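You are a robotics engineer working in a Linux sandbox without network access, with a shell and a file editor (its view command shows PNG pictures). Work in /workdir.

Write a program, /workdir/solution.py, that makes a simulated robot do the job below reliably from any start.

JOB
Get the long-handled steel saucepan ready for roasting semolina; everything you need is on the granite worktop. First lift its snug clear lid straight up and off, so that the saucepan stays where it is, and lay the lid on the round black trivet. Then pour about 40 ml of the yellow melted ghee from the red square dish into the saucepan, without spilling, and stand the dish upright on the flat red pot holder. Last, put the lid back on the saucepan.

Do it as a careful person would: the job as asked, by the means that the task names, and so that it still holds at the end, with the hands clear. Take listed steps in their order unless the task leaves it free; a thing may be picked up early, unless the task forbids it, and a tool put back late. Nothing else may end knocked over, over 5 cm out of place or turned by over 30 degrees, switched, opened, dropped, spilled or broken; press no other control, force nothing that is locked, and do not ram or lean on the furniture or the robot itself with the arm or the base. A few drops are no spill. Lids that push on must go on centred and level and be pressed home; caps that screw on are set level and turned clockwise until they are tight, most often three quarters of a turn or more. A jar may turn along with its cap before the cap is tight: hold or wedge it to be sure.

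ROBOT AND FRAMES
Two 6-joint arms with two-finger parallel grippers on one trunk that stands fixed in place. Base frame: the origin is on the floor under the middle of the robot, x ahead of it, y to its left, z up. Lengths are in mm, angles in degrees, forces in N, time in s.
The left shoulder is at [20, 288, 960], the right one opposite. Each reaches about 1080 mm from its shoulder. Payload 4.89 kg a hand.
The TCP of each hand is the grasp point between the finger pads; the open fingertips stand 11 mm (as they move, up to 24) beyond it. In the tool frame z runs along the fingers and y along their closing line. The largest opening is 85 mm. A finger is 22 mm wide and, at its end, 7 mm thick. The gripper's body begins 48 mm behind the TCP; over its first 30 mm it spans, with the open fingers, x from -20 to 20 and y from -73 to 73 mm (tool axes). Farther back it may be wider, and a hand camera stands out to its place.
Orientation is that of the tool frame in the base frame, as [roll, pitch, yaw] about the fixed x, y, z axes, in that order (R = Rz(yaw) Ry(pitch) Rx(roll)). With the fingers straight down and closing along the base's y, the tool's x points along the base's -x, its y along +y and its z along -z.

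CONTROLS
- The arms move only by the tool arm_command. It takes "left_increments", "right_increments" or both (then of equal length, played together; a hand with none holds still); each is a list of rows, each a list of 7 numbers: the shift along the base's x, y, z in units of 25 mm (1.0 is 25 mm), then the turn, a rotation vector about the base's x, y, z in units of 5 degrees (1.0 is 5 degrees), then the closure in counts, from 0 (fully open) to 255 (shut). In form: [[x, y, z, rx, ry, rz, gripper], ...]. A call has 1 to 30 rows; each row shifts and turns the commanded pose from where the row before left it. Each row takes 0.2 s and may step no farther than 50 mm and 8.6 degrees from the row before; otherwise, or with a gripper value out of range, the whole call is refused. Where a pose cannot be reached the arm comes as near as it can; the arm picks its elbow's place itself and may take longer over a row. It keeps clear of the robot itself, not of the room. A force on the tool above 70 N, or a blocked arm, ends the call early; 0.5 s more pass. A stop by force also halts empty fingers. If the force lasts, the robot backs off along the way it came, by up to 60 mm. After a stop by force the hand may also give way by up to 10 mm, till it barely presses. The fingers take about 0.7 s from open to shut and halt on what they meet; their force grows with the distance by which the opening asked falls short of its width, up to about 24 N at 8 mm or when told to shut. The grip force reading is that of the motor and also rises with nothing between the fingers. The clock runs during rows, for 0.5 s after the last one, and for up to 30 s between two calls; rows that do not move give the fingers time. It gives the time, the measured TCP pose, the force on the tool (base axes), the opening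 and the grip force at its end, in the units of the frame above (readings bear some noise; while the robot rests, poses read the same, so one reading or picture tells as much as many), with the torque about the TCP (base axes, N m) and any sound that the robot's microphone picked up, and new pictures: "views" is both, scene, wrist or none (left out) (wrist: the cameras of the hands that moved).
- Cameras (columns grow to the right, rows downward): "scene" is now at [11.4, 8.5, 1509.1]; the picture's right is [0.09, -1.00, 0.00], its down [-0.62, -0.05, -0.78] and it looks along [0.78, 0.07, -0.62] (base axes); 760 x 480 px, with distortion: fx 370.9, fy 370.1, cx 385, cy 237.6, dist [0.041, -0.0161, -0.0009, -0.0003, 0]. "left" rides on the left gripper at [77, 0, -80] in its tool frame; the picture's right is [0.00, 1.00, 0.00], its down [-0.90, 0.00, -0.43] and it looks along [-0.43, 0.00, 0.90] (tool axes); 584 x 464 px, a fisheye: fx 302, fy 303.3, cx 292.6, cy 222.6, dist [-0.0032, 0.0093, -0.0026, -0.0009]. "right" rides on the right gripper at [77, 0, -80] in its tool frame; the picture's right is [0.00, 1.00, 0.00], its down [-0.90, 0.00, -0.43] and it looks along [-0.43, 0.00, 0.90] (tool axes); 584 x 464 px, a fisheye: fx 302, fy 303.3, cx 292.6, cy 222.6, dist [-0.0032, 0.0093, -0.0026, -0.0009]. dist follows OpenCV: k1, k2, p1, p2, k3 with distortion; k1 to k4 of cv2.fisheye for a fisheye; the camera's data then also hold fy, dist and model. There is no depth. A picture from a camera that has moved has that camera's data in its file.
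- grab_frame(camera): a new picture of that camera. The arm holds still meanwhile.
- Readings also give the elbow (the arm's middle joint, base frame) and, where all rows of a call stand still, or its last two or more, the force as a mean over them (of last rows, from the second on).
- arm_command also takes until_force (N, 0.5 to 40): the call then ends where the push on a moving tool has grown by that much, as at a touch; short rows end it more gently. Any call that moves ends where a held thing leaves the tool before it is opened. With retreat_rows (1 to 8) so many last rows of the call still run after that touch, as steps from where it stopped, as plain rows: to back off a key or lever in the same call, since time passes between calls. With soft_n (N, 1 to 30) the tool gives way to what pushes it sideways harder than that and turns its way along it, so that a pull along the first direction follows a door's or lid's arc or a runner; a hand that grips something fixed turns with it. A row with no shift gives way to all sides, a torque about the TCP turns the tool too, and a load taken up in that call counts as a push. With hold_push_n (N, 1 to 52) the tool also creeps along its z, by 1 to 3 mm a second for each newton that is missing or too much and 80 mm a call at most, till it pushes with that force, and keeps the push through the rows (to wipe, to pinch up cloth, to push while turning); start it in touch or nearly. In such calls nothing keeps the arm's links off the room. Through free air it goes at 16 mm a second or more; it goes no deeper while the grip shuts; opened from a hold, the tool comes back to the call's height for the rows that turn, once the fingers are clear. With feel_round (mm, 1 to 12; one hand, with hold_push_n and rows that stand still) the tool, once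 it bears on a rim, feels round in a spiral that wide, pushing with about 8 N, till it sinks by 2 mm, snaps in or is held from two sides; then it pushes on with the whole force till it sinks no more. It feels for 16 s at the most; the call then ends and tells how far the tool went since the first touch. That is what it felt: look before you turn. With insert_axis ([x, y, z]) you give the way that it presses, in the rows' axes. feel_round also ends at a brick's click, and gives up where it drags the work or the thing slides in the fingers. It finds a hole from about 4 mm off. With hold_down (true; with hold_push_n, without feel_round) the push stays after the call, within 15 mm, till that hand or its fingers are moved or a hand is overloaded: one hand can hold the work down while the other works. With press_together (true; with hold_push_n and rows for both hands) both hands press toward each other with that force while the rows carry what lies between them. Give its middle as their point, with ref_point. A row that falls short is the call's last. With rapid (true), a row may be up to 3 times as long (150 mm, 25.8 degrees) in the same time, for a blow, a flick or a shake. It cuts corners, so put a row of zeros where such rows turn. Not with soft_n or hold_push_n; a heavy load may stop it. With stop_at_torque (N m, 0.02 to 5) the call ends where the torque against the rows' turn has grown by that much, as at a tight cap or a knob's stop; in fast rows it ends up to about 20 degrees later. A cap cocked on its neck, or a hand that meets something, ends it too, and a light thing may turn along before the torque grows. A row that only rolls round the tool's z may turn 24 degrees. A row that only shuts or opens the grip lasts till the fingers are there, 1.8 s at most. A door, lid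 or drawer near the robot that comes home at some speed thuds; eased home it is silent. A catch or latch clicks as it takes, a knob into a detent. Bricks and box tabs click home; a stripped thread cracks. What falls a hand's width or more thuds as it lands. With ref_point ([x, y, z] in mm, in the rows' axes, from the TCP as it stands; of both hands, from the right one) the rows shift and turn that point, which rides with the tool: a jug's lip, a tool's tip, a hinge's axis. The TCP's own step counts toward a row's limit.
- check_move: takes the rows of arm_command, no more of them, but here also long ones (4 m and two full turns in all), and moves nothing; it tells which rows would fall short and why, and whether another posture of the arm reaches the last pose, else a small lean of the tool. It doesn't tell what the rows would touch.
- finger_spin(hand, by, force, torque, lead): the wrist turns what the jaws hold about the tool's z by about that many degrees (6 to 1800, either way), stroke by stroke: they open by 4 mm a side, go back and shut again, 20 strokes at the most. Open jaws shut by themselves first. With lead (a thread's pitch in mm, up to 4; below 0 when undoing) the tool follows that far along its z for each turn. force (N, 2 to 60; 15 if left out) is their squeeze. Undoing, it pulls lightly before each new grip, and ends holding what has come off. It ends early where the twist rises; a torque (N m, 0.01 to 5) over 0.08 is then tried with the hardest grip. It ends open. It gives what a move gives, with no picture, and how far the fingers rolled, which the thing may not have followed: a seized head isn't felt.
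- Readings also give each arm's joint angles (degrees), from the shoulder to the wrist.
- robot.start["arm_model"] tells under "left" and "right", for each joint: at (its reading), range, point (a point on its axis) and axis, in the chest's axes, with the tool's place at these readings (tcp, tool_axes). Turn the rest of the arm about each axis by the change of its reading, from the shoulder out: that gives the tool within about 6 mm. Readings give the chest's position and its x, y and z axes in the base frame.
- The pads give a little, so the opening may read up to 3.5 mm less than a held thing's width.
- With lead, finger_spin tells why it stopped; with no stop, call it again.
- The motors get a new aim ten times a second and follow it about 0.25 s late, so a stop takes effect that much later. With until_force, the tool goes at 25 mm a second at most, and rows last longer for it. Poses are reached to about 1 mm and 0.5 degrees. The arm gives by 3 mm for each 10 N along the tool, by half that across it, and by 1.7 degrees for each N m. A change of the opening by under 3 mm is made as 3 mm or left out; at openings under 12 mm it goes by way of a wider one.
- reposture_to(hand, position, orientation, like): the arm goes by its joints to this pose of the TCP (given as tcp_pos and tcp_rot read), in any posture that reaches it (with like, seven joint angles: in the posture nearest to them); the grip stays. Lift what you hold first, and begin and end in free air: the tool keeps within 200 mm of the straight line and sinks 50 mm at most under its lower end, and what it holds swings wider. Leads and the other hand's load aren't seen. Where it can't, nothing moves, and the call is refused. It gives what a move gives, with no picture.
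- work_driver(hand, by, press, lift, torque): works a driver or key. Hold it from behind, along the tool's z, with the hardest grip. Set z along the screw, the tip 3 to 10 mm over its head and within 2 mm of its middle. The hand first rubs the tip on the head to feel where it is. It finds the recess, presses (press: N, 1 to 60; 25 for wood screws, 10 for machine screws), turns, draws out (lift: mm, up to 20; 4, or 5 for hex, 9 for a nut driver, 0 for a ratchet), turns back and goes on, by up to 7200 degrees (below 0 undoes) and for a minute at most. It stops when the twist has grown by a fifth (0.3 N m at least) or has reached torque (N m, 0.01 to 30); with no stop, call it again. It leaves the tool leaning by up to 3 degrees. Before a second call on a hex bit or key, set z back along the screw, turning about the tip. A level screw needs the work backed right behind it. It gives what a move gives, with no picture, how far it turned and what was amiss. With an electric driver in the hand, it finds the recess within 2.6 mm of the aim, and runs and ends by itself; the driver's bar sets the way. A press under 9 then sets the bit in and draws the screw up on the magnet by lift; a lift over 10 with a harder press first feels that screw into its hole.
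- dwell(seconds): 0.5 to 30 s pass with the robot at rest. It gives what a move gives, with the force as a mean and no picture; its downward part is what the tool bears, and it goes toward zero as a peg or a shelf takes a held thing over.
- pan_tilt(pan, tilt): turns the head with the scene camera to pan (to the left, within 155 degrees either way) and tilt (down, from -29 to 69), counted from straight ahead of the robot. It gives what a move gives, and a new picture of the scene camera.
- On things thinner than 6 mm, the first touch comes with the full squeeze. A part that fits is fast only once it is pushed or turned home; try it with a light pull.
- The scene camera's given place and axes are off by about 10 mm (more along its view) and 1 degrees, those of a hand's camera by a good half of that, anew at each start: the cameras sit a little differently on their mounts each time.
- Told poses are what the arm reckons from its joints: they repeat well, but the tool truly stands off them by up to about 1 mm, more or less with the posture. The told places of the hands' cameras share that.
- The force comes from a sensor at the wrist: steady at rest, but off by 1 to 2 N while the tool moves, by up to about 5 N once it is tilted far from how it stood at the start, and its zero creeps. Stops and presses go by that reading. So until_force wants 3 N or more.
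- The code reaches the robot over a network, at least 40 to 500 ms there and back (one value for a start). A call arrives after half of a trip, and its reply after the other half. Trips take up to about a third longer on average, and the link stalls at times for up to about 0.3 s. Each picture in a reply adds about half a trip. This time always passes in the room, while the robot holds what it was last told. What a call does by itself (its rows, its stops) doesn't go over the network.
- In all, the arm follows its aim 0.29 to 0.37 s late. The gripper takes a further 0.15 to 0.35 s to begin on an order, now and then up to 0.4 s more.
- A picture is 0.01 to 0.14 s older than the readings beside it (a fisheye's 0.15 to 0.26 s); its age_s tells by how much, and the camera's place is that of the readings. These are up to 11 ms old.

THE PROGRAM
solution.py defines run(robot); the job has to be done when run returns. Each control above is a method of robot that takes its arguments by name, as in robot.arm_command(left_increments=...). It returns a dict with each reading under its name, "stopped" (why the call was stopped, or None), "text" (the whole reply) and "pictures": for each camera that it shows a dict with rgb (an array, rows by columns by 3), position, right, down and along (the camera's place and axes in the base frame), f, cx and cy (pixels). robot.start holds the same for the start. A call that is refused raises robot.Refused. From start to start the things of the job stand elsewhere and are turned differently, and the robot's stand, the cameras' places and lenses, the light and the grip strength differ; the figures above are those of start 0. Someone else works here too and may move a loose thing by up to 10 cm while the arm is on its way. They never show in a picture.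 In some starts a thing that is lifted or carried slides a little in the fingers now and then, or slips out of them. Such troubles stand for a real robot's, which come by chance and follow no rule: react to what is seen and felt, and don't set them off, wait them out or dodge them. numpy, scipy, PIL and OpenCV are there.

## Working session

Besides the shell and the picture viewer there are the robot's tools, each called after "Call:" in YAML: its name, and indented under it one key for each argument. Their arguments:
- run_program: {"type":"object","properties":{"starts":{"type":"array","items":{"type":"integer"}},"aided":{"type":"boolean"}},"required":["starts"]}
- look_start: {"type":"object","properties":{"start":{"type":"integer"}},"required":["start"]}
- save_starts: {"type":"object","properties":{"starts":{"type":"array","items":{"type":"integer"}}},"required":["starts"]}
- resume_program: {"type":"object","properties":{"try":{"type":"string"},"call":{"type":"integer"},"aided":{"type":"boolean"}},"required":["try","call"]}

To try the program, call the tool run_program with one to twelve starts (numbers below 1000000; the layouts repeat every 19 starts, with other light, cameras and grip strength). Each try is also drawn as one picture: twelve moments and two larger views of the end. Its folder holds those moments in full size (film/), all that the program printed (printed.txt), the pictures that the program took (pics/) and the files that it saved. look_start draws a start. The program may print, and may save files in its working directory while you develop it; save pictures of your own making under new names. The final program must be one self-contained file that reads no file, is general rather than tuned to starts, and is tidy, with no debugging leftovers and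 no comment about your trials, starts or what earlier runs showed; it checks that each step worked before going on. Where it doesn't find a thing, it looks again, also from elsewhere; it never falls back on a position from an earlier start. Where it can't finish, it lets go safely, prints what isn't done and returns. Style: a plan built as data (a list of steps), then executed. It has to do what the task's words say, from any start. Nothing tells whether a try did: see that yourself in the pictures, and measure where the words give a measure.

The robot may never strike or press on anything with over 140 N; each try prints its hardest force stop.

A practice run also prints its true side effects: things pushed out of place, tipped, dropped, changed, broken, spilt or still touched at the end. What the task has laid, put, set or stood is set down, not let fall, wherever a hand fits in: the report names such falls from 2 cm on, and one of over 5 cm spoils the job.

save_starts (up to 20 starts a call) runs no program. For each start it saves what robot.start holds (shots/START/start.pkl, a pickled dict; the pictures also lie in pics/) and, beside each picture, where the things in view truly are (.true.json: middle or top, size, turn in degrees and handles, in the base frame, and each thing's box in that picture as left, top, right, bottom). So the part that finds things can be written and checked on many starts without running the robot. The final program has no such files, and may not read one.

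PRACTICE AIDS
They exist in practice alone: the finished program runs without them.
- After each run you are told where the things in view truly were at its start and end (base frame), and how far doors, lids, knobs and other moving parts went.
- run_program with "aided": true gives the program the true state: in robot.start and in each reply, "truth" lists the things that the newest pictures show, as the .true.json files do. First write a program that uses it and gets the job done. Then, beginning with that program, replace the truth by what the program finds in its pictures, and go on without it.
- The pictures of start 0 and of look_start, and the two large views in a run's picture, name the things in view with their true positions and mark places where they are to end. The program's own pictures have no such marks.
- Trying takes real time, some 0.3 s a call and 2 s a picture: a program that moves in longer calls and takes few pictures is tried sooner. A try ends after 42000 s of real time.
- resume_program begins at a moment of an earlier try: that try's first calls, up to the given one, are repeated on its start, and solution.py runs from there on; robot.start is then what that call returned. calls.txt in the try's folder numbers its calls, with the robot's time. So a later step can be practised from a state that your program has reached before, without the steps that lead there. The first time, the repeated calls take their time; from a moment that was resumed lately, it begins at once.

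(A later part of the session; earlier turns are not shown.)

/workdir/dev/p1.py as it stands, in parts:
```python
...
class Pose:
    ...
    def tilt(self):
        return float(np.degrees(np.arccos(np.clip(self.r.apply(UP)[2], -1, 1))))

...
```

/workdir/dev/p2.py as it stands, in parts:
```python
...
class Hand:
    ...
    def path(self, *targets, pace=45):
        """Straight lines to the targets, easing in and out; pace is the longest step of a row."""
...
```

Call:
run_program:
  starts: [1,2,3,4,5,6,8,9]
  aided: true

```text
start 1: the program ran to its end; ended at 183 s after 84 calls; force stops 0; side effects: none; picture: runs/011_start1/film.png
truly, at the start (base frame, mm): saucepan lid middle [657.0, 266.0, 1015.0], turned -103.0 degrees; trivet middle [718.0, 561.0, 909.0], turned -175.0 degrees; red square dish middle [649.0, -296.0, 926.0], turned 103.0 degrees; saucepan middle [638.0, 185.0, 949.0], turned -103.0 degrees; pot holder middle [764.0, -493.0, 906.0], turned 10.0 degrees
truly, at the end (base frame, mm): saucepan lid middle [657.0, 265.0, 1015.0], turned -103.0 degrees; trivet middle [718.0, 561.0, 909.0], turned -175.0 degrees; red square dish middle [759.0, -508.0, 937.0], turned 90.0 degrees; saucepan middle [638.0, 185.0, 949.0], turned -103.0 degrees; pot holder middle [764.0, -493.0, 906.0], turned 10.0 degrees
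truly, parts that move: top baking unit drawer slides from 0 (shut) to 475 (open) mm: 0 at the start, 0 to 0 on the way, 0 at the end; simmer burner knob turns from 0 (shut) to 170 (open) degrees: 0 at the start, 0 to 0 on the way, 0 at the end; second baking unit drawer slides from 0 (shut) to 475 (open) mm: 0 at the start, 0 to 0 on the way, 0 at the end; power burner knob turns from 0 (shut) to 170 (open) degrees: 0 at the start, 0 to 0 on the way, 0 at the end
, 1091.8] [169.1, -0.4, -179.8] F [-0.3, 0.4, -0.7] w 32.0  
 find dish pic 32 (array([ 758.8, -508.2,  961.8]), 0.2, 1.1) err [-0.2 -0.2] [1.0, 0.17, 0.3] cpu 0.17
STEP put the lid back on the saucepan 141.8
    145.9 l 15 [722.7, 560.0, 1086.3] [-179.9, -0.1, -180.0] F [0.3, 0.2, 1.1] w 85.3  
 find lid pic 33 (array([723.2, 559.3, 928.9]), -0.0, 0.7) err [-0.8 -0.7] [1.1, 0.71] cpu 0.41
    148.3 l 6 [722.5, 558.7, 1001.5] [-179.9, -0.1, -180.0] F [0.6, -0.4, 1.8] w 85.3  
 find lid pic 34 (array([722.5, 559.8, 929. ]), -0.0, 0.7) err [-1.5 -0.2] [0.98, 0.72] cpu 0.49
    149.9 l 1 [722.9, 559.6, 997.1] [179.7, 0.3, 180.0] F [-0.1, -0.7, 0.8] w 85.3  
    151.9 l 6 [722.2, 559.6, 976.9] [-179.8, -0.2, -180.0] F [0.4, -0.5, 0.5] w 85.3 8 
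    155.8 l 1 [722.1, 559.6, 977.0] [-179.8, -0.2, -180.0] F [0.0, -0.3, 0.0] w 40.7  
    158.4 l 9 [722.3, 559.9, 992.8] [-179.8, -0.2, -180.0] F [0.2, -0.3, -2.4] w 40.7  
    161.6 l 6 [721.6, 560.0, 1081.3] [179.9, 0.1, -180.0] F [0.2, -0.5, -2.4] w 40.7  
 held left pic 35 [0.9 0.5 0.6] [-0.3  0.1  0. ] tilt 0.2 err [-0.4  0.7  0.2] 0.71
    165.1 l 11 [646.4, 265.1, 1162.8] [179.9, 0.1, -180.0] F [0.3, 0.2, -2.5] w 40.7  
 find saucepan pic 36 (array([656.9, 265.7, 995. ]), 0.0, 0.0) err [ 0.3 -0.2] [0.47, 0.49, 0.56] cpu 0.21
    167.0 l 4 [646.0, 265.2, 1117.0] [179.3, 0.0, 180.0] F [0.3, -0.9, -2.5] w 40.7  
 find saucepan pic 37 (array([656.6, 265.4, 995. ]), 0.0, 0.0) err [-0.1 -0.5] [0.43, 0.4, 0.5] cpu 0.21
    168.8 l 4 [655.4, 264.0, 1063.4] [179.8, 0.1, 180.0] F [0.2, 0.0, -2.5] w 40.7  
 held left pic 38 [1.3 0.  0.3] [-0.2 -0.   0. ] tilt 0.1 err [-0.2  0.2  0. ] 0.73
    170.2 l 1 [655.8, 265.2, 1060.2] [179.8, 0.1, 180.0] F [0.3, -0.6, -2.2] w 40.7  
    172.3 l 6 [655.1, 265.0, 1044.8] [180.0, 0.2, -180.0] F [-0.4, -0.3, -1.0] w 40.7 12 stopped in row 6 (left hand): the force on the tool changed by as much as w
    173.9 l 1 [654.8, 265.3, 1044.7] [-179.9, 0.1, -180.0] F [0.2, -0.4, 0.4] w 85.3  
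    175.7 l 5 [654.6, 265.3, 1099.7] [-179.9, 0.1, -180.0] F [0.2, -0.5, 0.1] w 85.3  
    177.1 l 3 [656.8, 265.0, 1115.4] [179.6, -0.2, -180.0] F [-0.2, -0.3, 0.8] w 85.3  
 find lid pic 39 (array([656.2, 264.9, 996.8]), 0.0, 0.2) err [-0.8 -0.1] [1.32, 0.71] cpu 0.44
STEP take the hands clear 177.1
    180.4 l 10 [479.6, 520.6, 1199.7] [-179.9, -0.1, 179.9] F [0.1, -0.6, 0.4] w 85.3  
    183.0 r 9 [479.3, -520.6, 1199.9] [-180.0, 0.0, -180.0] F [0.0, 0.2, 0.2] w 32.0  
Done, with 40 ml of ghee poured.

start 2: the program ran to its end; ended at 229 s after 105 calls; force stops 0; side effects: none; picture: runs/011_start2/film.png
truly, at the start (base frame, mm): saucepan lid middle [700.0, 100.0, 1015.0], turned -90.0 degrees; trivet middle [668.0, 360.0, 909.0], turned -173.0 degrees; red square dish middle [657.0, -245.0, 926.0], turned 94.0 degrees; saucepan middle [700.0, 17.0, 949.0], turned -90.0 degrees; pot holder middle [684.0, -488.0, 906.0], turned 25.0 degrees
truly, at the end (base frame, mm): saucepan lid middle [665.0, 356.0, 947.0], turned -91.0 degrees; trivet middle [668.0, 360.0, 909.0], turned -173.0 degrees; red square dish middle [685.0, -506.0, 937.0], turned 91.0 degrees; saucepan middle [700.0, 17.0, 949.0], turned -90.0 degrees; pot holder middle [685.0, -488.0, 906.0], turned 25.0 degrees
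truly, parts that move: top baking unit drawer slides from 0 (shut) to 475 (open) mm: 0 at the start, 0 to 0 on the way, 0 at the end; simmer burner knob turns from 0 (shut) to 170 (open) degrees: 0 at the start, 0 to 0 on the way, 0 at the end; second baking unit drawer slides from 0 (shut) to 475 (open) mm: 0 at the start, 0 to 0 on the way, 0 at the end; power burner knob turns from 0 (shut) to 170 (open) degrees: 0 at the start, 0 to 0 on the way, 0 at the end
.4] [1.0, 0.16, 0.3] cpu 0.18
stand the dish on the pot holder: not yet as it should be
    195.7 r 3 [686.4, -580.7, 1094.2] [169.3, 0.0, -179.8] F [-0.1, 0.2, -0.5] w 32.0  
 find dish pic 45 (array([ 685.5, -503.4,  961.7]), 0.6, 1.1) err [ 0.5 -0.4] [1.0, 0.16, 0.3] cpu 0.17
    197.9 r 6 [686.3, -564.9, 1006.2] [168.8, 0.0, -179.3] F [-0.1, 0.2, 0.3] w 32.0  
 find dish pic 46 (array([ 685.4, -503.2,  961.6]), 0.4, 1.2) err [ 0.4 -0.2] [0.94, 0.15, 0.27] cpu 0.17
    199.1 r 1 [685.5, -560.8, 993.4] [168.8, 0.0, -179.3] F [0.1, 0.6, 0.5] w 32.0  
    201.7 r 9 [685.7, -555.7, 961.9] [169.3, 0.0, -179.8] F [0.2, 0.6, 0.4] w 32.0 6 
    203.2 r 1 [685.5, -555.7, 962.0] [169.3, 0.0, -179.7] F [-0.4, 0.1, 0.4] w 4.0  
    205.6 r 8 [685.5, -555.6, 971.0] [168.9, 0.0, -179.7] F [0.3, 0.7, -3.3] w 4.0  
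 held right pic 47 [ 0.7  0.8 -0.3] [ 1.5 -0.7 -0.7] tilt 1.7 err [ 1.2  0.9 -0.5] 0.22
    208.3 r 8 [685.7, -555.8, 1081.9] [168.9, 0.0, -179.8] F [0.0, 0.0, -3.2] w 4.0  
    209.8 r 4 [702.4, -611.1, 1088.5] [170.4, -0.6, -179.1] F [-0.6, 0.7, -3.2] w 4.0  
 find pot holder pic 48 (array([ 685.3, -506.5,  912. ]), 21.8, 0.0) err [  0.3 -17.5] [0.25, 0.19] cpu 0.04
    212.1 r 7 [710.9, -480.3, 1089.2] [170.4, -1.1, -179.6] F [0.2, -0.4, -3.1] w 4.0  
 find pot holder pic 49 (array([ 685.8, -504.4,  912. ]), 30.1, 0.0) err [  0.8 -15.4] [0.38, 0.29] cpu 0.04
    215.2 r 11 [685.2, -557.5, 980.7] [170.7, -0.6, -179.1] F [-0.2, 0.1, -2.3] w 4.0  
 held right pic 50 [ 0.3  1.  -0.9] [ 1.5 -0.7 -0.6] tilt 0.2 err [ 0.7  1.4 -1. ] 0.22
    216.2 r 1 [686.1, -557.5, 975.6] [170.5, -0.7, -179.6] F [0.1, 0.6, -2.4] w 4.0  
    218.1 r 7 [686.4, -557.7, 962.5] [170.2, -0.4, -179.1] F [0.3, 1.0, -1.4] w 4.0 4 stopped in row 6 (right hand): the force on the tool changed by as much as 
    219.7 r 1 [686.5, -557.8, 962.6] [170.2, -0.9, -179.1] F [0.1, 0.6, 0.4] w 32.0  
    221.4 r 5 [686.7, -566.7, 1017.1] [170.2, -0.9, -179.1] F [-0.2, 0.8, -0.4] w 32.0  
    223.4 r 6 [686.7, -582.0, 1092.4] [169.2, 0.2, -179.7] F [0.0, 0.1, -0.5] w 32.0  
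 find dish pic 51 (array([ 685.9, -505.9,  961.4]), 0.7, 1.1) err [0.9 0.1] [1.0, 0.17, 0.3] cpu 0.16
stand the dish on the pot holder: not yet as it should be
    226.0 r 8 [479.7, -521.0, 1200.3] [180.0, 0.0, 179.9] F [0.9, -0.1, -0.5] w 32.0  
    229.4 l 13 [479.6, 519.5, 1200.1] [179.8, 0.3, -179.9] F [0.2, 0.2, 0.0] w 85.2  
Not done: stand the dish on the pot holder; put the lid back on the saucepan; take the hands clear

start 3: the program ran to its end; ended at 197 s after 77 calls; force stops 0; side effects: none; picture: runs/011_start3/film.png
truly, at the start (base frame, mm): saucepan lid middle [577.0, 143.0, 1015.0], turned -100.0 degrees; trivet middle [765.0, 566.0, 909.0], turned -168.0 degrees; red square dish middle [617.0, -234.0, 926.0], turned -76.0 degrees; saucepan middle [563.0, 61.0, 949.0], turned -100.0 degrees; pot holder middle [540.0, -474.0, 906.0], turned -5.0 degrees
truly, at the end (base frame, mm): saucepan lid middle [577.0, 143.0, 1015.0], turned -100.0 degrees; trivet middle [765.0, 566.0, 909.0], turned -168.0 degrees; red square dish middle [534.0, -493.0, 937.0], turned -90.0 degrees; saucepan middle [563.0, 61.0, 949.0], turned -100.0 degrees; pot holder middle [541.0, -474.0, 906.0], turned -5.0 degrees; simmer burner knob middle [788.0, -631.0, 928.0], turned to 0.0 degrees (shut 0.0, open 170.0); small blue bowl middle [800.0, 380.0, 926.0], turned -90.0 degrees
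truly, parts that move: simmer burner knob turns from 0 (shut) to 170 (open) degrees: 0 at the start, 0 to 0 on the way, 0 at the end; top baking unit drawer slides from 0 (shut) to 475 (open) mm: 0 at the start, 0 to 0 on the way, 0 at the end; second baking unit drawer slides from 0 (shut) to 475 (open) mm: 0 at the start, 0 to 0 on the way, 0 at the end; power burner knob turns from 0 (shut) to 170 (open) degrees: 0 at the start, 0 to 0 on the way, 0 at the end
    151.8 r 6 [533.1, -569.3, 1091.9] [169.3, -0.1, -179.8] F [-1.3, 1.2, -0.9] w 32.0  
 find dish pic 30 (array([ 532.3, -493.9,  961.5]), 0.6, 1.1) err [-1.7 -0.9] [1.0, 0.18, 0.3] cpu 0.16
STEP put the lid back on the saucepan 151.8
    156.2 l 15 [766.3, 570.8, 1087.6] [-180.0, 0.0, 179.9] F [0.2, -0.1, 0.5] w 85.2  
 find lid pic 31 (array([766.4, 570.6, 929.5]), 0.0, 0.4) err [0.4 0.6] [1.1, 0.67] cpu 0.43
    159.0 l 6 [766.3, 570.0, 1002.7] [-179.9, 0.0, 179.9] F [-0.4, 0.3, 0.6] w 85.2  
 find lid pic 32 (array([766.1, 570.5, 929.3]), 0.0, 0.1) err [0.1 0.5] [1.03, 0.69] cpu 0.42
    160.7 l 1 [766.3, 571.1, 997.3] [-179.9, 0.0, 179.9] F [0.0, 0.0, 1.5] w 85.2  
    162.8 l 5 [766.2, 569.9, 977.0] [-179.9, 0.0, -179.6] F [0.1, 0.5, 0.8] w 85.2 8 
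    166.8 l 1 [766.1, 570.0, 977.2] [179.9, 0.0, -179.6] F [-0.4, -0.9, 1.5] w 40.5  
    169.6 l 9 [766.2, 570.9, 992.9] [179.9, 0.0, 179.9] F [0.3, -0.3, -2.4] w 40.5  
    173.2 l 6 [766.2, 570.3, 1082.0] [179.9, 0.0, 179.9] F [0.4, 0.2, -2.6] w 40.5  
 held left pic 33 [0.1 0.5 0.9] [-0.2  0.2  0.1] tilt 0.2 err [0.3 0.9 1.2] 0.66
    177.7 l 15 [566.4, 145.5, 1162.6] [179.9, 0.0, 179.9] F [0.2, 0.3, -2.3] w 40.5  
 find saucepan pic 34 (array([577.6, 143.2, 995. ]), 0.0, 0.0) err [0.1 0.5] [0.43, 0.45, 0.55] cpu 0.22
    179.8 l 4 [568.2, 142.9, 1117.1] [179.9, 0.5, 179.9] F [0.1, -0.2, -2.8] w 40.5  
 find saucepan pic 35 (array([577.3, 143.2, 995. ]), 0.0, 0.0) err [-0.2  0.5] [0.41, 0.42, 0.51] cpu 0.23
    182.0 l 4 [576.8, 142.3, 1062.7] [179.4, 0.0, 179.9] F [-0.4, 0.2, -2.1] w 40.5  
 held left pic 36 [-0.  -0.3  0.3] [0.1 0.1 0.1] tilt 0.7 err [-0.2  0.2  0.3] 0.75
    183.6 l 1 [576.4, 144.2, 1059.5] [-179.7, -0.1, 179.9] F [0.2, 0.0, -2.6] w 40.5  
    185.9 l 6 [577.5, 143.2, 1045.4] [179.9, 0.6, 179.9] F [-0.5, 0.4, -1.0] w 40.5 12 stopped in row 6 (left hand): the force on the tool changed by as much as w
    187.7 l 1 [577.8, 143.1, 1045.5] [-180.0, 0.1, 179.9] F [0.3, 0.1, 0.9] w 85.2  
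    189.6 l 5 [577.8, 143.0, 1099.9] [-180.0, 0.1, 179.9] F [0.5, -0.1, 0.4] w 85.2  
    191.2 l 3 [576.8, 143.0, 1115.3] [-180.0, 0.1, 179.8] F [0.1, 0.4, 0.6] w 85.2  
 find lid pic 37 (array([577.4, 143.2, 997.3]), -0.0, 0.5) err [0.4 0.2] [1.35, 0.75] cpu 0.41
STEP take the hands clear 191.2
    195.0 l 11 [480.3, 520.9, 1200.4] [-179.8, 0.2, -179.7] F [0.5, -0.5, 0.5] w 85.2  
    197.0 r 5 [479.8, -519.7, 1199.9] [179.9, 0.0, -179.9] F [-0.7, 1.0, -0.2] w 32.0  
Done, with 41 ml of ghee poured.

start 4: the program ran to its end; ended at 211 s after 92 calls; force stops 0; side effects: none; picture: runs/011_start4/film.png
truly, at the start (base frame, mm): saucepan lid middle [650.0, 150.0, 1015.0], turned -90.0 degrees; trivet middle [590.0, 429.0, 909.0], turned 90.0 degrees; red square dish middle [612.0, -196.0, 926.0], turned 165.0 degrees; saucepan middle [650.0, 67.0, 949.0], turned -90.0 degrees; pot holder middle [592.0, -441.0, 906.0], turned -167.0 degrees
truly, at the end (base frame, mm): saucepan lid middle [651.0, 150.0, 1015.0], turned -91.0 degrees; trivet middle [590.0, 429.0, 909.0], turned 90.0 degrees; red square dish middle [583.0, -432.0, 937.0], turned -179.0 degrees; saucepan middle [650.0, 67.0, 949.0], turned -90.0 degrees; pot holder middle [592.0, -440.0, 906.0], turned -167.0 degrees
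truly, parts that move: top baking unit drawer slides from 0 (shut) to 475 (open) mm: 0 at the start, 0 to 0 on the way, 0 at the end; simmer burner knob turns from 0 (shut) to 170 (open) degrees: 0 at the start, 0 to 0 on the way, 0 at the end; second baking unit drawer slides from 0 (shut) to 475 (open) mm: 0 at the start, 0 to 0 on the way, 0 at the end; power burner knob turns from 0 (shut) to 170 (open) degrees: 0 at the start, 0 to 0 on the way, 0 at the end
 
    170.3 r 6 [583.7, -508.4, 1092.9] [169.4, 0.0, -180.0] F [0.2, 0.4, -0.1] w 31.9  
 find dish pic 37 (array([ 584.5, -430.5,  961.5]), 0.4, 0.6) err [1.5 1.5] [1.0, 0.21, 0.3] cpu 0.17
STEP put the lid back on the saucepan 170.3
    174.4 l 15 [593.8, 428.2, 1087.4] [180.0, -0.2, 180.0] F [0.2, 0.5, 0.4] w 85.2  
 find lid pic 38 (array([594.5, 428.7, 929.2]), 0.0, 0.9) err [-0.5  1.7] [1.1, 0.71] cpu 0.39
    176.9 l 6 [595.1, 428.6, 1002.2] [-179.9, 0.1, 180.0] F [0.1, 0.1, 0.1] w 85.2  
 find lid pic 39 (array([594.6, 428.9, 929.6]), 0.0, 0.1) err [-0.4  1.9] [0.98, 0.76] cpu 0.38
    178.4 l 1 [594.1, 428.1, 997.7] [-179.9, 0.1, 180.0] F [0.2, 0.3, 0.3] w 85.2  
    180.4 l 6 [595.2, 429.4, 978.3] [179.6, 0.1, -180.0] F [0.2, 0.2, 0.0] w 85.2 8 
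    183.4 l 1 [595.1, 429.1, 978.4] [179.7, 0.1, 180.0] F [-0.5, 0.5, 0.1] w 40.8  
    186.1 l 9 [594.9, 429.2, 993.1] [-179.8, 0.1, -180.0] F [0.0, 0.1, -3.1] w 40.8  
    189.2 l 6 [594.5, 429.1, 1082.3] [-179.8, -0.4, -180.0] F [0.0, 0.3, -3.3] w 40.8  
 held left pic 40 [-0.3  0.5 -0.8] [-0.2  0.   0. ] tilt 0.6 err [-0.   1.6  0.8] 0.71
    192.7 l 11 [639.7, 152.4, 1163.9] [179.5, 0.1, -179.9] F [0.3, 0.4, -3.4] w 40.8  
 find saucepan pic 41 (array([650.6, 151.9, 995. ]), 0.0, 0.0) err [0.6 1.9] [0.45, 0.45, 0.52] cpu 0.21
    194.7 l 4 [641.1, 150.8, 1118.4] [179.5, 0.1, -179.9] F [0.0, 0.6, -2.8] w 40.8  
 find saucepan pic 42 (array([650.4, 152. , 995. ]), 0.0, 0.0) err [0.4 2. ] [0.43, 0.44, 0.51] cpu 0.22
    196.6 l 4 [650.5, 151.4, 1065.1] [-180.0, 0.1, 179.6] F [0.1, 0.1, -2.4] w 40.8  
 held left pic 43 [-0.6  0.5 -0.6] [-0.4  0.2  0.4] tilt 0.4 err [0.  2.  0.8] 0.73
    198.0 l 1 [650.5, 151.1, 1060.3] [179.5, 0.1, 179.6] F [0.1, 0.3, -2.7] w 40.8  
    200.1 l 6 [651.6, 151.2, 1046.5] [179.6, 0.2, 179.6] F [-0.2, 0.8, -2.1] w 40.8 12 stopped in row 6 (left hand): the force on the tool changed by as much as w
    201.7 l 1 [650.6, 151.2, 1046.6] [179.6, 0.3, 179.6] F [0.2, 0.0, -0.1] w 85.2  
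    203.6 l 5 [650.7, 151.1, 1101.2] [179.6, 0.3, 179.6] F [0.0, 0.1, 0.0] w 85.2  
    205.1 l 3 [650.6, 151.3, 1114.9] [-179.9, -0.3, -179.9] F [0.4, 0.4, 0.1] w 85.2  
 find lid pic 44 (array([651.4, 151.6, 997.3]), 0.0, 0.4) err [0.4 1.6] [1.4, 0.69] cpu 0.45
STEP take the hands clear 205.1
    208.9 l 12 [479.2, 520.3, 1200.0] [179.9, 0.2, 180.0] F [0.3, 0.1, -0.4] w 85.2  
    210.9 r 6 [480.1, -519.9, 1200.1] [180.0, -0.1, -180.0] F [0.3, 0.8, -0.1] w 31.9  
Done, with 41 ml of ghee poured.

start 5: the program ran to its end; ended at 241 s after 93 calls; force stops 0; side effects: none; picture: runs/011_start5/film.png
truly, at the start (base frame, mm): saucepan lid middle [590.0, 49.0, 1015.0], turned 94.0 degrees; trivet middle [597.0, 541.0, 909.0], turned 165.0 degrees; red square dish middle [620.0, -150.0, 926.0], turned -90.0 degrees; saucepan middle [584.0, 132.0, 949.0], turned 94.0 degrees; pot holder middle [591.0, -365.0, 906.0], turned 32.0 degrees
truly, at the end (base frame, mm): saucepan lid middle [589.0, 50.0, 1016.0], turned 98.0 degrees; trivet middle [597.0, 541.0, 909.0], turned 165.0 degrees; red square dish middle [600.0, -379.0, 937.0], turned -90.0 degrees; saucepan middle [584.0, 132.0, 949.0], turned 94.0 degrees; pot holder middle [592.0, -362.0, 906.0], turned 32.0 degrees
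truly, parts that move: top baking unit drawer slides from 0 (shut) to 475 (open) mm: 0 at the start, 0 to 0 on the way, 0 at the end; simmer burner knob turns from 0 (shut) to 170 (open) degrees: 0 at the start, 0 to 0 on the way, 0 at the end; second baking unit drawer slides from 0 (shut) to 475 (open) mm: 0 at the start, 0 to 0 on the way, 0 at the end; power burner knob turns from 0 (shut) to 170 (open) degrees: 0 at the start, 0 to 0 on the way, 0 at the end

    193.3 r 6 [600.6, -455.2, 1092.6] [169.2, 0.0, -180.0] F [-0.2, 0.1, 0.6] w 31.8  
 find dish pic 38 (array([ 600.2, -378.7,  961.6]), -0.0, 1.0) err [0.2 0.3] [1.0, 0.17, 0.3] cpu 0.17
STEP put the lid back on the saucepan 193.3
    197.8 l 15 [602.4, 542.1, 1087.6] [-179.8, 0.1, -179.8] F [0.3, 0.3, 0.0] w 85.0  
 find lid pic 39 (array([602.6, 541.5, 929.4]), 0.0, 0.7) err [0.6 0.5] [1.1, 0.75] cpu 0.39
    200.6 l 6 [602.7, 540.5, 1002.2] [179.7, 0.0, 179.6] F [-0.6, 1.0, 0.2] w 85.0  
 find lid pic 40 (array([602.6, 541.6, 929.6]), 0.0, 0.6) err [0.6 0.6] [1.03, 0.77] cpu 0.41
    202.5 l 1 [602.9, 541.4, 998.0] [-179.8, 0.0, -179.9] F [-0.1, 1.1, -0.6] w 85.0  
    204.8 l 6 [602.5, 541.5, 977.6] [-179.8, 0.0, -179.9] F [-0.1, 1.1, -0.5] w 85.0 8 
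    208.9 l 1 [602.5, 541.5, 977.7] [-179.9, 0.0, -179.9] F [-0.3, 0.9, -0.9] w 40.2  
    211.8 l 9 [602.8, 541.5, 993.1] [-179.9, 0.0, -179.8] F [-0.1, 0.9, -3.6] w 40.2  
    215.4 l 6 [602.7, 541.4, 1082.1] [-179.9, 0.0, -179.8] F [0.4, 1.1, -3.7] w 40.2  
 held left pic 41 [0.1 1.  0.2] [-0.3  0.3 -0.2] tilt 0.5 err [0.9 1.4 0.6] 0.69
    220.3 l 16 [578.0, 51.7, 1162.4] [179.6, 0.0, -179.8] F [-0.1, 0.9, -3.0] w 40.2  
 find saucepan pic 42 (array([590.4,  49.7, 995. ]), 0.0, 0.0) err [0.6 0.4] [0.41, 0.44, 0.56] cpu 0.24
    222.4 l 3 [579.9, 48.0, 1118.2] [179.6, 0.6, -179.8] F [0.1, 0.5, -3.7] w 40.2  
 find saucepan pic 43 (array([590.2,  49.6, 995. ]), 0.0, 0.0) err [0.4 0.4] [0.37, 0.41, 0.54] cpu 0.21
    224.6 l 4 [589.5, 49.1, 1063.6] [179.6, 0.1, -179.8] F [0.4, 0.1, -3.2] w 40.2  
 held left pic 44 [-0.1 -1.1 -4.9] [-1.5  0.4 -0.2] tilt 1.2 err [0.5 0.7 1. ] 0.7
    226.5 l 1 [590.4, 48.2, 1064.9] [178.7, 0.6, -179.9] F [-0.5, 0.1, -3.1] w 40.2  
    228.8 l 6 [589.9, 49.6, 1051.3] [178.2, 0.2, -179.9] F [-0.3, 0.7, -1.8] w 40.2 12 stopped in row 6 (left hand): the force on the tool changed by as much as w
    230.6 l 1 [589.9, 49.6, 1051.4] [178.2, 0.2, -179.9] F [0.1, 0.8, -0.2] w 85.0  
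    232.7 l 5 [589.8, 48.0, 1106.3] [178.2, 0.2, -179.9] F [0.3, 0.8, -0.8] w 85.0  
    234.3 l 3 [590.1, 49.5, 1115.1] [179.8, 0.1, -179.9] F [-0.1, 0.2, -0.8] w 85.0  
 find lid pic 45 (array([590.1,  50.4, 998.3]), 0.0, 1.4) err [1.1 0.4] [1.33, 0.71] cpu 0.45
STEP take the hands clear 234.3
    238.6 l 13 [480.1, 520.1, 1200.0] [-179.6, -0.1, 179.6] F [-0.7, 0.2, -0.2] w 85.0  
    240.9 r 6 [479.9, -519.9, 1200.2] [180.0, 0.1, 180.0] F [-0.2, 0.0, 0.2] w 31.8  
Done, with 40 ml of ghee poured.

start 6: the program ran to its end; ended at 205 s after 80 calls; force stops 0; side effects: none; picture: runs/011_start6/film.png
truly, at the start (base frame, mm): saucepan lid middle [576.0, 189.0, 1015.0], turned -73.0 degrees; trivet middle [632.0, 450.0, 909.0], turned -148.0 degrees; red square dish middle [688.0, -178.0, 926.0], turned 155.0 degrees; saucepan middle [600.0, 109.0, 949.0], turned -73.0 degrees; pot holder middle [705.0, -455.0, 906.0], turned -36.0 degrees
truly, at the end (base frame, mm): saucepan lid middle [576.0, 188.0, 1015.0], turned -74.0 degrees; trivet middle [632.0, 450.0, 909.0], turned -148.0 degrees; red square dish middle [693.0, -469.0, 937.0], turned 180.0 degrees; saucepan middle [600.0, 109.0, 949.0], turned -73.0 degrees; pot holder middle [706.0, -455.0, 906.0], turned -36.0 degrees
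truly, parts that move: top baking unit drawer slides from 0 (shut) to 475 (open) mm: 0 at the start, 0 to 0 on the way, 0 at the end; simmer burner knob turns from 0 (shut) to 170 (open) degrees: 0 at the start, 0 to 0 on the way, 0 at the end; second baking unit drawer slides from 0 (shut) to 475 (open) mm: 0 at the start, 0 to 0 on the way, 0 at the end; power burner knob turns from 0 (shut) to 170 (open) degrees: 0 at the start, 0 to 0 on the way, 0 at the end
0.1 r 6 [693.6, -544.3, 1093.7] [169.2, 0.0, 179.9] F [1.1, 1.0, 1.0] w 31.9  
 find dish pic 33 (array([ 693.2, -468.2,  962.2]), 0.1, 1.0) err [0.2 0.8] [1.0, 0.17, 0.3] cpu 0.17
STEP put the lid back on the saucepan 160.1
    164.5 l 15 [637.1, 450.6, 1087.0] [-179.9, 0.1, 179.8] F [-0.5, 0.2, 0.1] w 84.7  
 find lid pic 34 (array([637.1, 449.7, 929. ]), 0.0, 0.4) err [0.1 0.7] [1.1, 0.71] cpu 0.39
    167.3 l 6 [637.3, 448.4, 1002.2] [-179.9, 0.1, -179.7] F [0.0, 0.2, -0.1] w 84.7  
 find lid pic 35 (array([637.4, 449.9, 929.6]), 0.0, 0.1) err [0.4 0.9] [1.06, 0.74] cpu 0.35
    169.1 l 1 [637.1, 450.7, 997.5] [179.6, 0.1, 179.7] F [0.1, -0.7, -0.1] w 84.7  
    171.1 l 5 [637.2, 449.7, 977.2] [-179.9, -0.3, -179.7] F [0.2, -0.2, 0.1] w 84.7 8 
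    175.0 l 1 [637.0, 449.7, 977.4] [-179.8, -0.3, -179.8] F [-0.5, -0.5, 0.3] w 40.9  
    177.8 l 9 [637.9, 449.8, 993.7] [-179.8, 0.2, -179.7] F [-0.1, 0.1, -3.8] w 40.9  
    181.4 l 6 [637.8, 449.6, 1082.1] [179.7, 0.1, 179.8] F [-0.2, 0.0, -3.7] w 40.9  
 held left pic 36 [0.3 0.8 0.2] [-0.1 -0.3  0.2] tilt 0.5 err [0.1 0.6 0.6] 0.69
    185.2 l 11 [566.0, 188.1, 1162.3] [179.8, -0.4, 179.8] F [-0.1, 0.5, -3.2] w 40.9  
 find saucepan pic 37 (array([576.1, 189. , 995. ]), 0.0, 0.0) err [0.4 0.6] [0.43, 0.47, 0.58] cpu 0.22
    187.2 l 3 [565.5, 188.3, 1118.0] [179.8, -0.4, 179.8] F [-0.3, 0.7, -3.5] w 40.9  
 find saucepan pic 38 (array([576. , 188.9, 995. ]), 0.0, 0.0) err [0.3 0.5] [0.36, 0.4, 0.54] cpu 0.21
    189.4 l 4 [576.6, 188.3, 1064.0] [179.8, -0.4, 179.8] F [-0.1, -0.2, -2.5] w 40.9  
 held left pic 39 [0.  0.2 0. ] [-0.1 -0.4  0.2] tilt 0.1 err [0.3 0.7 0.3] 0.72
    191.1 l 1 [576.6, 188.4, 1060.2] [-179.7, -0.4, 179.8] F [0.5, 0.0, -2.9] w 40.9  
    193.4 l 6 [575.9, 188.1, 1045.3] [-179.9, -0.2, 179.8] F [0.1, -0.1, -2.2] w 40.9 12 stopped in row 6 (left hand): the force on the tool changed by as much as w
    195.2 l 1 [575.5, 188.3, 1045.4] [179.8, -0.2, 179.8] F [0.1, 0.0, -0.3] w 85.3  
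    197.2 l 5 [575.4, 188.4, 1099.7] [179.8, -0.2, 179.8] F [0.0, 0.0, -0.8] w 85.3  
    198.8 l 3 [576.4, 188.3, 1115.2] [179.8, -0.2, 179.8] F [-0.6, 0.2, -0.9] w 85.3  
 find lid pic 40 (array([575.7, 188.2, 997.1]), 0.0, 0.3) err [-0.3  0.2] [1.24, 0.7] cpu 0.46
STEP take the hands clear 198.8
    202.5 l 10 [479.4, 520.5, 1200.4] [-179.7, 0.1, -179.8] F [0.3, -0.5, -0.4] w 85.3  
    205.1 r 8 [479.8, -519.7, 1199.5] [179.8, -0.1, 179.8] F [0.6, 0.2, 0.8] w 31.9  
Done, with 40 ml of ghee poured.

start 8: the program ran to its end; ended at 198 s after 79 calls; force stops 0; side effects: none; picture: runs/011_start8/film.png
truly, at the start (base frame, mm): saucepan lid middle [650.0, 100.0, 1015.0], turned -90.0 degrees; trivet middle [593.0, 608.0, 909.0], turned -126.0 degrees; red square dish middle [554.0, -278.0, 926.0], turned 155.0 degrees; saucepan middle [650.0, 17.0, 949.0], turned -90.0 degrees; pot holder middle [823.0, -444.0, 906.0], turned -97.0 degrees
truly, at the end (base frame, mm): saucepan lid middle [650.0, 100.0, 1015.0], turned -90.0 degrees; trivet middle [593.0, 608.0, 909.0], turned -126.0 degrees; red square dish middle [809.0, -449.0, 937.0], turned 180.0 degrees; saucepan middle [650.0, 17.0, 949.0], turned -90.0 degrees; pot holder middle [823.0, -444.0, 906.0], turned -97.0 degrees
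truly, parts that move: top baking unit drawer slides from 0 (shut) to 475 (open) mm: 0 at the start, 0 to 0 on the way, 0 at the end; simmer burner knob turns from 0 (shut) to 170 (open) degrees: 0 at the start, 0 to 0 on the way, 0 at the end; second baking unit drawer slides from 0 (shut) to 475 (open) mm: 0 at the start, 0 to 0 on the way, 0 at the end; power burner knob turns from 0 (shut) to 170 (open) degrees: 0 at the start, 0 to 0 on the way, 0 at the end
, 179.8] F [0.3, 0.4, 0.1] w 31.9  
 find dish pic 32 (array([ 809. , -449.3,  961.8]), 0.4, 0.9) err [-0.  -0.3] [1.0, 0.19, 0.3] cpu 0.17
STEP put the lid back on the saucepan 151.6
    155.9 l 15 [595.7, 609.0, 1085.9] [180.0, -0.1, -180.0] F [-0.8, -1.1, 0.8] w 85.1  
 find lid pic 33 (array([596.2, 609.5, 928.7]), 0.0, 1.1) err [ 0.2 -0.5] [1.1, 0.68] cpu 0.42
    158.6 l 6 [596.2, 608.9, 1001.9] [-179.9, 0.2, -180.0] F [-0.3, -0.3, 0.6] w 85.1  
 find lid pic 34 (array([596. , 610.2, 928.3]), 0.0, 0.3) err [-0.   0.2] [0.98, 0.71] cpu 0.33
    160.2 l 1 [596.6, 610.4, 997.2] [-179.9, 0.2, -180.0] F [-1.7, -0.5, 0.0] w 85.1  
    162.4 l 6 [595.8, 610.0, 975.7] [179.6, -0.3, -180.0] F [-0.2, 0.0, -0.4] w 85.1 8 
    165.8 l 1 [595.8, 610.0, 975.9] [179.6, -0.3, -180.0] F [-1.6, 0.0, 2.4] w 40.7  
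    168.5 l 9 [595.7, 611.2, 991.5] [-179.9, 0.2, -180.0] F [-0.6, 0.0, -3.6] w 40.7  
    172.3 l 7 [596.0, 609.8, 1082.1] [-179.9, -0.3, -180.0] F [-0.3, -0.4, -3.0] w 40.7  
 held left pic 35 [ 0.5 -1.1  0.9] [ 0.1 -0.4 -0. ] tilt 0.1 err [ 0.2 -0.4 -0.7] 0.68
    177.0 l 16 [641.8, 102.1, 1162.0] [-179.9, -0.2, -180.0] F [-0.6, 0.3, -2.4] w 40.7  
 find saucepan pic 36 (array([642.2,  94.8, 995. ]), 0.0, 0.0) err [-7.8 -5.2] [0.39, 0.3, 0.39] cpu 0.22
    179.1 l 4 [631.4, 96.4, 1117.8] [-179.9, -0.2, -180.0] F [-0.4, 0.0, -2.0] w 40.7  
 find saucepan pic 37 (array([649.9,  99.7, 995. ]), 0.0, 0.0) err [-0.1 -0.3] [0.38, 0.41, 0.55] cpu 0.21
    181.2 l 4 [649.9, 101.0, 1062.1] [-179.9, -0.7, -180.0] F [-0.7, -0.2, -2.3] w 40.7  
 held left pic 38 [ 0.6 -1.   1. ] [ 0.1 -0.3 -0. ] tilt 0.4 err [ 0.1 -1.1 -0.6] 0.72
    182.8 l 1 [649.9, 101.1, 1059.4] [-179.9, -0.2, -180.0] F [-1.0, 0.0, -2.4] w 40.7  
    185.1 l 6 [649.2, 100.3, 1043.9] [179.7, -0.1, 180.0] F [-0.8, 0.2, -1.8] w 40.7 12 stopped in row 6 (left hand): the force on the tool changed by as much as w
    187.1 l 1 [649.4, 100.2, 1043.8] [-179.8, -0.5, -180.0] F [-0.8, -0.3, -0.5] w 85.1  
    189.0 l 5 [649.3, 100.2, 1098.8] [-179.8, -0.4, -180.0] F [-1.5, -0.4, 0.1] w 85.1  
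    190.5 l 3 [649.8, 100.1, 1115.0] [-179.8, 0.0, 180.0] F [0.4, 0.4, -0.5] w 85.1  
 find lid pic 39 (array([649.9, 100.1, 996.3]), 0.0, 0.3) err [-0.1  0.1] [1.33, 0.71] cpu 0.42
STEP take the hands clear 190.5
    194.8 l 13 [480.6, 520.1, 1199.7] [-180.0, 0.1, -180.0] F [-0.3, -0.9, -0.4] w 85.1  
    197.7 r 10 [479.4, -519.8, 1199.5] [180.0, 0.3, 180.0] F [0.9, 1.0, 0.6] w 31.9  
Done, with 40 ml of ghee poured.

start 9: the program ran to its end; ended at 227 s after 84 calls; force stops 0; side effects: none; picture: runs/011_start9/film.png
truly, at the start (base frame, mm): saucepan lid middle [650.0, 50.0, 1015.0], turned -90.0 degrees; trivet middle [581.0, 284.0, 909.0], turned -16.0 degrees; red square dish middle [620.0, -250.0, 926.0], turned -90.0 degrees; saucepan middle [650.0, -33.0, 949.0], turned -90.0 degrees; pot holder middle [760.0, -510.0, 906.0], turned 137.0 degrees
truly, at the end (base frame, mm): saucepan lid middle [650.0, 49.0, 1016.0], turned -85.0 degrees; trivet middle [581.0, 284.0, 909.0], turned -16.0 degrees; red square dish middle [772.0, -497.0, 937.0], turned -89.0 degrees; saucepan middle [650.0, -33.0, 949.0], turned -90.0 degrees; pot holder middle [760.0, -510.0, 906.0], turned 137.0 degrees
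truly, parts that move: top baking unit drawer slides from 0 (shut) to 475 (open) mm: 0 at the start, 0 to 0 on the way, 0 at the end; simmer burner knob turns from 0 (shut) to 170 (open) degrees: 0 at the start, 0 to 0 on the way, 0 at the end; second baking unit drawer slides from 0 (shut) to 475 (open) mm: 0 at the start, 0 to 0 on the way, 0 at the end; power burner knob turns from 0 (shut) to 170 (open) degrees: 0 at the start, 0 to 0 on the way, 0 at the end
50.0, 1162.7] [-179.9, -0.5, -179.9] F [-0.4, 0.4, -3.2] w 40.6  
 find saucepan pic 34 (array([650.9,  50.2, 995. ]), 0.0, 0.0) err [0.9 0.2] [0.4, 0.42, 0.51] cpu 0.21
    192.4 l 3 [641.1, 51.0, 1118.4] [-179.9, -0.1, -179.9] F [0.1, 0.3, -3.2] w 40.6  
 find saucepan pic 35 (array([640.5,  52.5, 995. ]), 0.0, 0.0) err [-9.5  2.5] [0.31, 0.26, 0.33] cpu 0.21
    194.7 l 4 [641.5, 51.8, 1064.4] [-180.0, -0.3, -179.9] F [-0.2, 0.1, -3.3] w 40.3  
 held left pic 36 [-0.7 -4.  -4.9] [-4.8 -1.2 -0.2] tilt 4.9 err [0.2 0.4 0.8] 0.72
    196.5 l 1 [641.7, 52.1, 1064.9] [175.4, -1.3, -179.8] F [-0.2, 0.2, -2.9] w 40.3  
    198.6 l 6 [642.4, 52.2, 1056.1] [174.9, -1.3, -179.9] F [-0.7, -1.2, -1.8] w 40.6 12 stopped in row 6 (left hand): the force on the tool changed by as much as w
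    200.6 l 4 [642.3, 51.0, 1054.7] [174.8, -1.0, 179.9] F [0.4, -2.5, -1.4] w 40.6 15 stopped in row 4 (left hand): the force on the tool changed by as much as w
    201.9 l 1 [642.4, 52.3, 1068.7] [175.3, -1.0, -179.6] F [-0.5, 0.0, -3.6] w 40.6  
put the lid back on the saucepan: the lid caught on something
    204.4 l 7 [631.4, 52.3, 1168.4] [175.3, -1.4, 179.9] F [-0.3, -0.1, -3.1] w 40.6  
 find saucepan pic 37 (array([651. ,  50.7, 995. ]), 0.0, 0.0) err [1.  0.7] [0.38, 0.43, 0.5] cpu 0.2
    206.7 l 4 [643.1, 49.9, 1123.0] [174.8, -1.3, -179.6] F [-0.5, -0.3, -2.8] w 40.6  
 find saucepan pic 38 (array([650.8,  50.7, 995. ]), 0.0, 0.0) err [0.8 0.7] [0.35, 0.37, 0.48] cpu 0.21
    209.1 l 4 [653.0, 49.8, 1069.2] [175.4, -1.2, -179.6] F [-0.4, -0.3, -2.6] w 40.6  
 held left pic 39 [-4.7 -2.7 -4.4] [-5.   5.2 -0.6] tilt 6.4 err [1.3 1.4 1. ] 0.7
    210.9 l 1 [650.1, 49.2, 1064.7] [174.9, 5.2, -179.6] F [-0.3, 0.2, -3.2] w 40.6  
    213.3 l 6 [651.0, 48.9, 1051.2] [175.4, 5.3, -179.6] F [-0.9, -0.2, -1.9] w 40.6 12 stopped in row 6 (left hand): the force on the tool changed by as much as w
    215.5 l 1 [651.3, 48.6, 1050.8] [175.0, 5.3, -179.8] F [-0.3, 0.3, -0.1] w 85.1  
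    217.6 l 5 [646.1, 44.1, 1105.8] [175.1, 5.3, -179.8] F [-0.6, 0.1, -1.0] w 85.1  
    219.4 l 3 [650.2, 50.7, 1114.7] [179.7, -0.1, 179.7] F [-0.2, -0.2, -0.8] w 85.1  
 find lid pic 40 (array([650.9,  49.3, 997.7]), -0.0, 0.2) err [0.9 0.3] [1.37, 0.69] cpu 0.29
STEP take the hands clear 219.4
    223.8 l 14 [480.4, 519.7, 1200.2] [-179.6, 0.3, -179.8] F [-0.2, -0.1, -0.2] w 85.1  
    226.9 r 10 [479.9, -519.4, 1199.8] [179.9, 0.2, -180.0] F [0.1, 0.0, 0.2] w 32.0  
Done, with 40 ml of ghee poured.
```

```bash
cd /workdir; cat > dev/sum.py <<'E'
import sys,glob,re,os
# sum.py RUN : condensed events
for d in sorted(glob.glob(f'/workdir/runs/{int(sys.argv[1]):03d}_*'),key=lambda d:int(d.split('start')[1])):
    f=d+'/log.txt' if os.path.exists(d+'/log.txt') else d+'/printed.txt'
    print('==',d.split('/')[-1]); errs={}; first=set()
    for l in open(f):
        l=l.rstrip()
        if l.startswith(' find'):
            m=re.search(r'find (.*) pic (\d+) .*err (\[.*?\]|None) (\[.*\])',l); e=m.group(3)
            big=e=='None' or max(abs(float(x)) for x in e[1:-1].split())>{'trivet':8,'pot holder':12}.get(m.group(1),2.5)
            if big: print('  ',l[:150])
        elif l.startswith(' held'):
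            m=re.search(r'(\[.*?\]) (\[.*?\]) tilt.*err (\[.*?\]|False)',l); v=[abs(float(x)) for g in (1,2) for x in m.group(g)[1:-1].split()]
            e=0 if m.group(3)=='False' else max(abs(float(x)) for x in m.group(3)[1:-1].split())
            if max(v)>2.5 or e>2.5: print('  ',l[:150])
        elif re.match(r' +\d+\.\d [lr] ',l):
            if ('stopped' in l and 'changed by as much' not in l) or 'sound' in l or 'heard' in l: print('  ',l[:220])
        elif l.startswith(('STEP',' mounts')): pass
        else: print('  ',l[:200])
E
python dev/sum.py 11
```

```text
== 011_start1
    handle -104.0 -103.0
       check right hand would fall short: row 7, 8, 9 (row 7: joint 3 at its end (1 is at the shoulder); short by 7.0 mm and 5.0 degrees; no clear posture reaches the last pose from here; it does with th
   pour 40 ml of ghee into the saucepan: the right hand stopped short: out of reach
       check right hand would fall short: row 7, 8, 9 (row 7: joint 3 at its end (1 is at the shoulder); short by 7.0 mm and 5.0 degrees; no clear posture reaches the last pose from here; it does with th
    held right pic 26 [-0.9  1.6 -4.1] [ 0.6 -0.1 -0.1] tilt 0.8 err [-0.3  0.9  0.1] 0.23
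    GHEE 77.8 first None tilt None
    DRY tip 8 56.6
    held right pic 27 [-1.   1.5 -3.9] [ 0.5 -0.1 -0.1] tilt 0.7 err [-0.4  0.8  0.3] 0.24
    GHEE 77.6 first 117.75457337048816 tilt 56.64441432047477
   stand the dish on the pot holder: the right hand stopped short: out of reach
   stand the dish on the pot holder: the right hand stopped short: out of reach
    find pot holder pic 30 (array([ 760.3, -505.7,  912. ]), 11.6, 0.0) err [ -3.7 -12.7] [0.47, 0.29] cpu 0.04
    held right pic 31 [-0.1  3.6 -5.6] [ 0.9 -0.7 -0.5] tilt 0.6 err [ 0.6  2.6 -1.6] 0.22
   Done, with 40 ml of ghee poured.
== 011_start2
    handle -91.0 -90.0
    held right pic 26 [-0.1  1.5 -6.2] [ 0.9 -0.3 -0.2] tilt 0.2 err [ 0.6  0.9 -0.8] 0.24
    GHEE 81.0 first None tilt None
    DRY tip -8 54.4
    held right pic 27 [-0.1  1.5 -6.3] [ 1.  -0.3 -0.2] tilt 0.2 err [ 0.6  1.  -0.9] 0.23
    GHEE 81.2 first 120.99947594699537 tilt 54.383338694926124
    find pot holder pic 28 (array([ 687.2, -504.1,  912. ]), 23.0, 0.0) err [  3.2 -16.1] [0.38, 0.3] cpu 0.05
    held right pic 29 [-0.3  1.6 -5.9] [ 0.9 -0.6 -0.6] tilt 0.5 err [ 0.3  0.8 -0.4] 0.23
   stand the dish on the pot holder: not yet as it should be
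    find pot holder pic 34 (array([ 683. , -503.2,  912. ]), 29.9, 0.0) err [ -1.  -16.2] [0.26, 0.18] cpu 0.04
    find pot holder pic 35 (array([ 690.2, -502.5,  912. ]), 25.5, 0.0) err [  6.2 -15.5] [0.39, 0.28] cpu 0.04
   stand the dish on the pot holder: not yet as it should be
    find dish pic 39 (array([ 689. , -507.9,  963.1]), 1.9, 4.2) err [-0.  -3.9] [0.95, 0.15, 0.26] cpu 0.18
    find pot holder pic 41 (array([ 688.7, -504.7,  912. ]), 23.6, 0.0) err [  4.7 -14.7] [0.25, 0.19] cpu 0.04
   stand the dish on the pot holder: not yet as it should be
    find pot holder pic 48 (array([ 685.3, -506.5,  912. ]), 21.8, 0.0) err [  0.3 -17.5] [0.25, 0.19] cpu 0.04
    find pot holder pic 49 (array([ 685.8, -504.4,  912. ]), 30.1, 0.0) err [  0.8 -15.4] [0.38, 0.29] cpu 0.04
   stand the dish on the pot holder: not yet as it should be
   Not done: stand the dish on the pot holder; put the lid back on the saucepan; take the hands clear
== 011_start3
    held left pic 20 [-0.5 -0.3 -4. ] [-0.4 -0.1  0.3] tilt 0.3 err [-0.1  0.8  1.2] 0.66
    handle -101.0 -100.0
    find saucepan pic 25 (array([577.1, 145.9, 995. ]), 0.0, 0.0) err [-0.3  3.2] [0.37, 0.36, 0.47] cpu 0.22
    held right pic 26 [ 0.4  1.  -5.1] [ 0.7 -0.2  0.2] tilt 0.6 err [ 0.1 -0.6 -0.1] 0.23
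    GHEE 76.9 first None tilt None
    DRY tip -8 57.3
    held right pic 27 [ 0.8  2.6 -6. ] [ 0.5 -0.7 -0.3] tilt 1.1 err [ 0.9  0.7 -1. ] 0.24
    GHEE 75.5 first 116.89876560206737 tilt 57.29562632792696
    find pot holder pic 28 (array([ 533.6, -490.9,  912. ]), -6.8, 0.0) err [ -6.4 -16.9] [0.48, 0.29] cpu 0.04
    held right pic 29 [ 0.5  3.2 -6.4] [ 1.  -0.7 -0.3] tilt 0.5 err [-0.2  1.5 -1.6] 0.21
   Done, with 41 ml of ghee poured.
== 011_start4
    handle -91.0 -90.0
    find saucepan pic 25 (array([649.7, 153.2, 995. ]), 0.0, 0.0) err [-0.3  3.2] [0.37, 0.36, 0.46] cpu 0.22
    GHEE 87.6 first None tilt None
    DRY tip -8 50.6
    GHEE 86.8 first 127.58935106315013 tilt 50.56545339619971
    find pot holder pic 28 (array([ 587.6, -418.3,  912. ]), 13.2, 0.0) err [-4.4 22.7] [0.44, 0.3] cpu 0.04
   stand the dish on the pot holder: not yet as it should be
   Done, with 41 ml of ghee poured.
== 011_start5
    held left pic 21 [-1.3  0.5 -4.7] [ 0.5  0.4 -0.7] tilt 0.8 err [0.2 0.6 1.2] 0.71
    handle 96.0 94.0
    held right pic 25 [  0.2   2.8 -11.3] [ 0.9 -0.1 -0. ] tilt 1.0 err [ 1.3  0.4 -0.9] 0.2
    find saucepan pic 26 (array([588.3,  52.5, 995. ]), 0.0, 0.0) err [-1.5  3.3] [0.36, 0.36, 0.46] cpu 0.21
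    held right pic 27 [ -0.6   3.1 -11.1] [ 0.7 -0.2 -0.1] tilt 0.3 err [ 0.2  1.4 -0.6] 0.21
    GHEE 84.6 first None tilt None
    DRY tip -8 52.2
    held right pic 28 [ -0.4   3.2 -11.3] [ 0.9 -0.2 -0.1] tilt 0.4 err [ 0.4  1.5 -0.7] 0.22
    GHEE 84.7 first 124.59890878462747 tilt 52.185595975543784
    held right pic 30 [ -0.1   2.8 -11.3] [ 0.7 -0.1  0.1] tilt 0.3 err [ 0.2  0.8 -0.7] 0.2
   stand the dish on the pot holder: not yet as it should be
    find pot holder pic 35 (array([ 595.4, -381.7,  912. ]), 29.2, 0.0) err [  3.4 -18.7] [0.38, 0.28] cpu 0.04
    find pot holder pic 36 (array([ 600.5, -378.6,  912. ]), 29.8, 0.0) err [  8.5 -15.6] [0.39, 0.28] cpu 0.04
    held left pic 44 [-0.1 -1.1 -4.9] [-1.5  0.4 -0.2] tilt 1.2 err [0.5 0.7 1. ] 0.7
   Done, with 40 ml of ghee poured.
== 011_start6
    handle -74.0 -73.0
    held right pic 29 [ 1.   1.7 -2.8] [ 1.5 -0.2  0. ] tilt 1.2 err [ 1.2  1.1 -0.7] 0.23
    GHEE 90.5 first None tilt None
    DRY tip -8 49.1
    held right pic 30 [ 1.2  1.9 -2.9] [ 1.5 -0.2  0. ] tilt 1.3 err [ 1.4  1.3 -0.8] 0.24
    GHEE 90.6 first 130.4871531378392 tilt 49.139985279492585
    find pot holder pic 31 (array([ 693.8, -467.2,  912. ]), -29.8, 0.0) err [-11.2 -12.2] [0.35, 0.3] cpu 0.04
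    held right pic 32 [ 0.9  1.9 -2.9] [ 1.4 -0.3  0. ] tilt 0.1 err [ 1.1  1.7 -0.7] 0.23
   Done, with 40 ml of ghee poured.
== 011_start8
    handle -91.0 -90.0
    GHEE 88.1 first None tilt None
    DRY tip -8 50.3
    GHEE 87.9 first 128.11294846644893 tilt 50.2953958486358
    find pot holder pic 30 (array([ 809. , -448.8,  912. ]), -10.7, 0.0) err [-14.   -4.8] [0.47, 0.29] cpu 0.04
    find saucepan pic 36 (array([642.2,  94.8, 995. ]), 0.0, 0.0) err [-7.8 -5.2] [0.39, 0.3, 0.39] cpu 0.22
   Done, with 40 ml of ghee poured.
== 011_start9
    handle -91.0 -90.0
    GHEE 79.5 first None tilt None
    DRY tip -8 55.4
    GHEE 79.8 first 119.50401805733726 tilt 55.38749759598221
    find pot holder pic 28 (array([ 771.7, -496.8,  912. ]), -45.5, 0.0) err [11.7 13.2] [0.36, 0.27] cpu 0.04
    find saucepan pic 35 (array([640.5,  52.5, 995. ]), 0.0, 0.0) err [-9.5  2.5] [0.31, 0.26, 0.33] cpu 0.21
    held left pic 36 [-0.7 -4.  -4.9] [-4.8 -1.2 -0.2] tilt 4.9 err [0.2 0.4 0.8] 0.72
   put the lid back on the saucepan: the lid caught on something
    held left pic 39 [-4.7 -2.7 -4.4] [-5.   5.2 -0.6] tilt 6.4 err [1.3 1.4 1. ] 0.7
   Done, with 40 ml of ghee poured.
```

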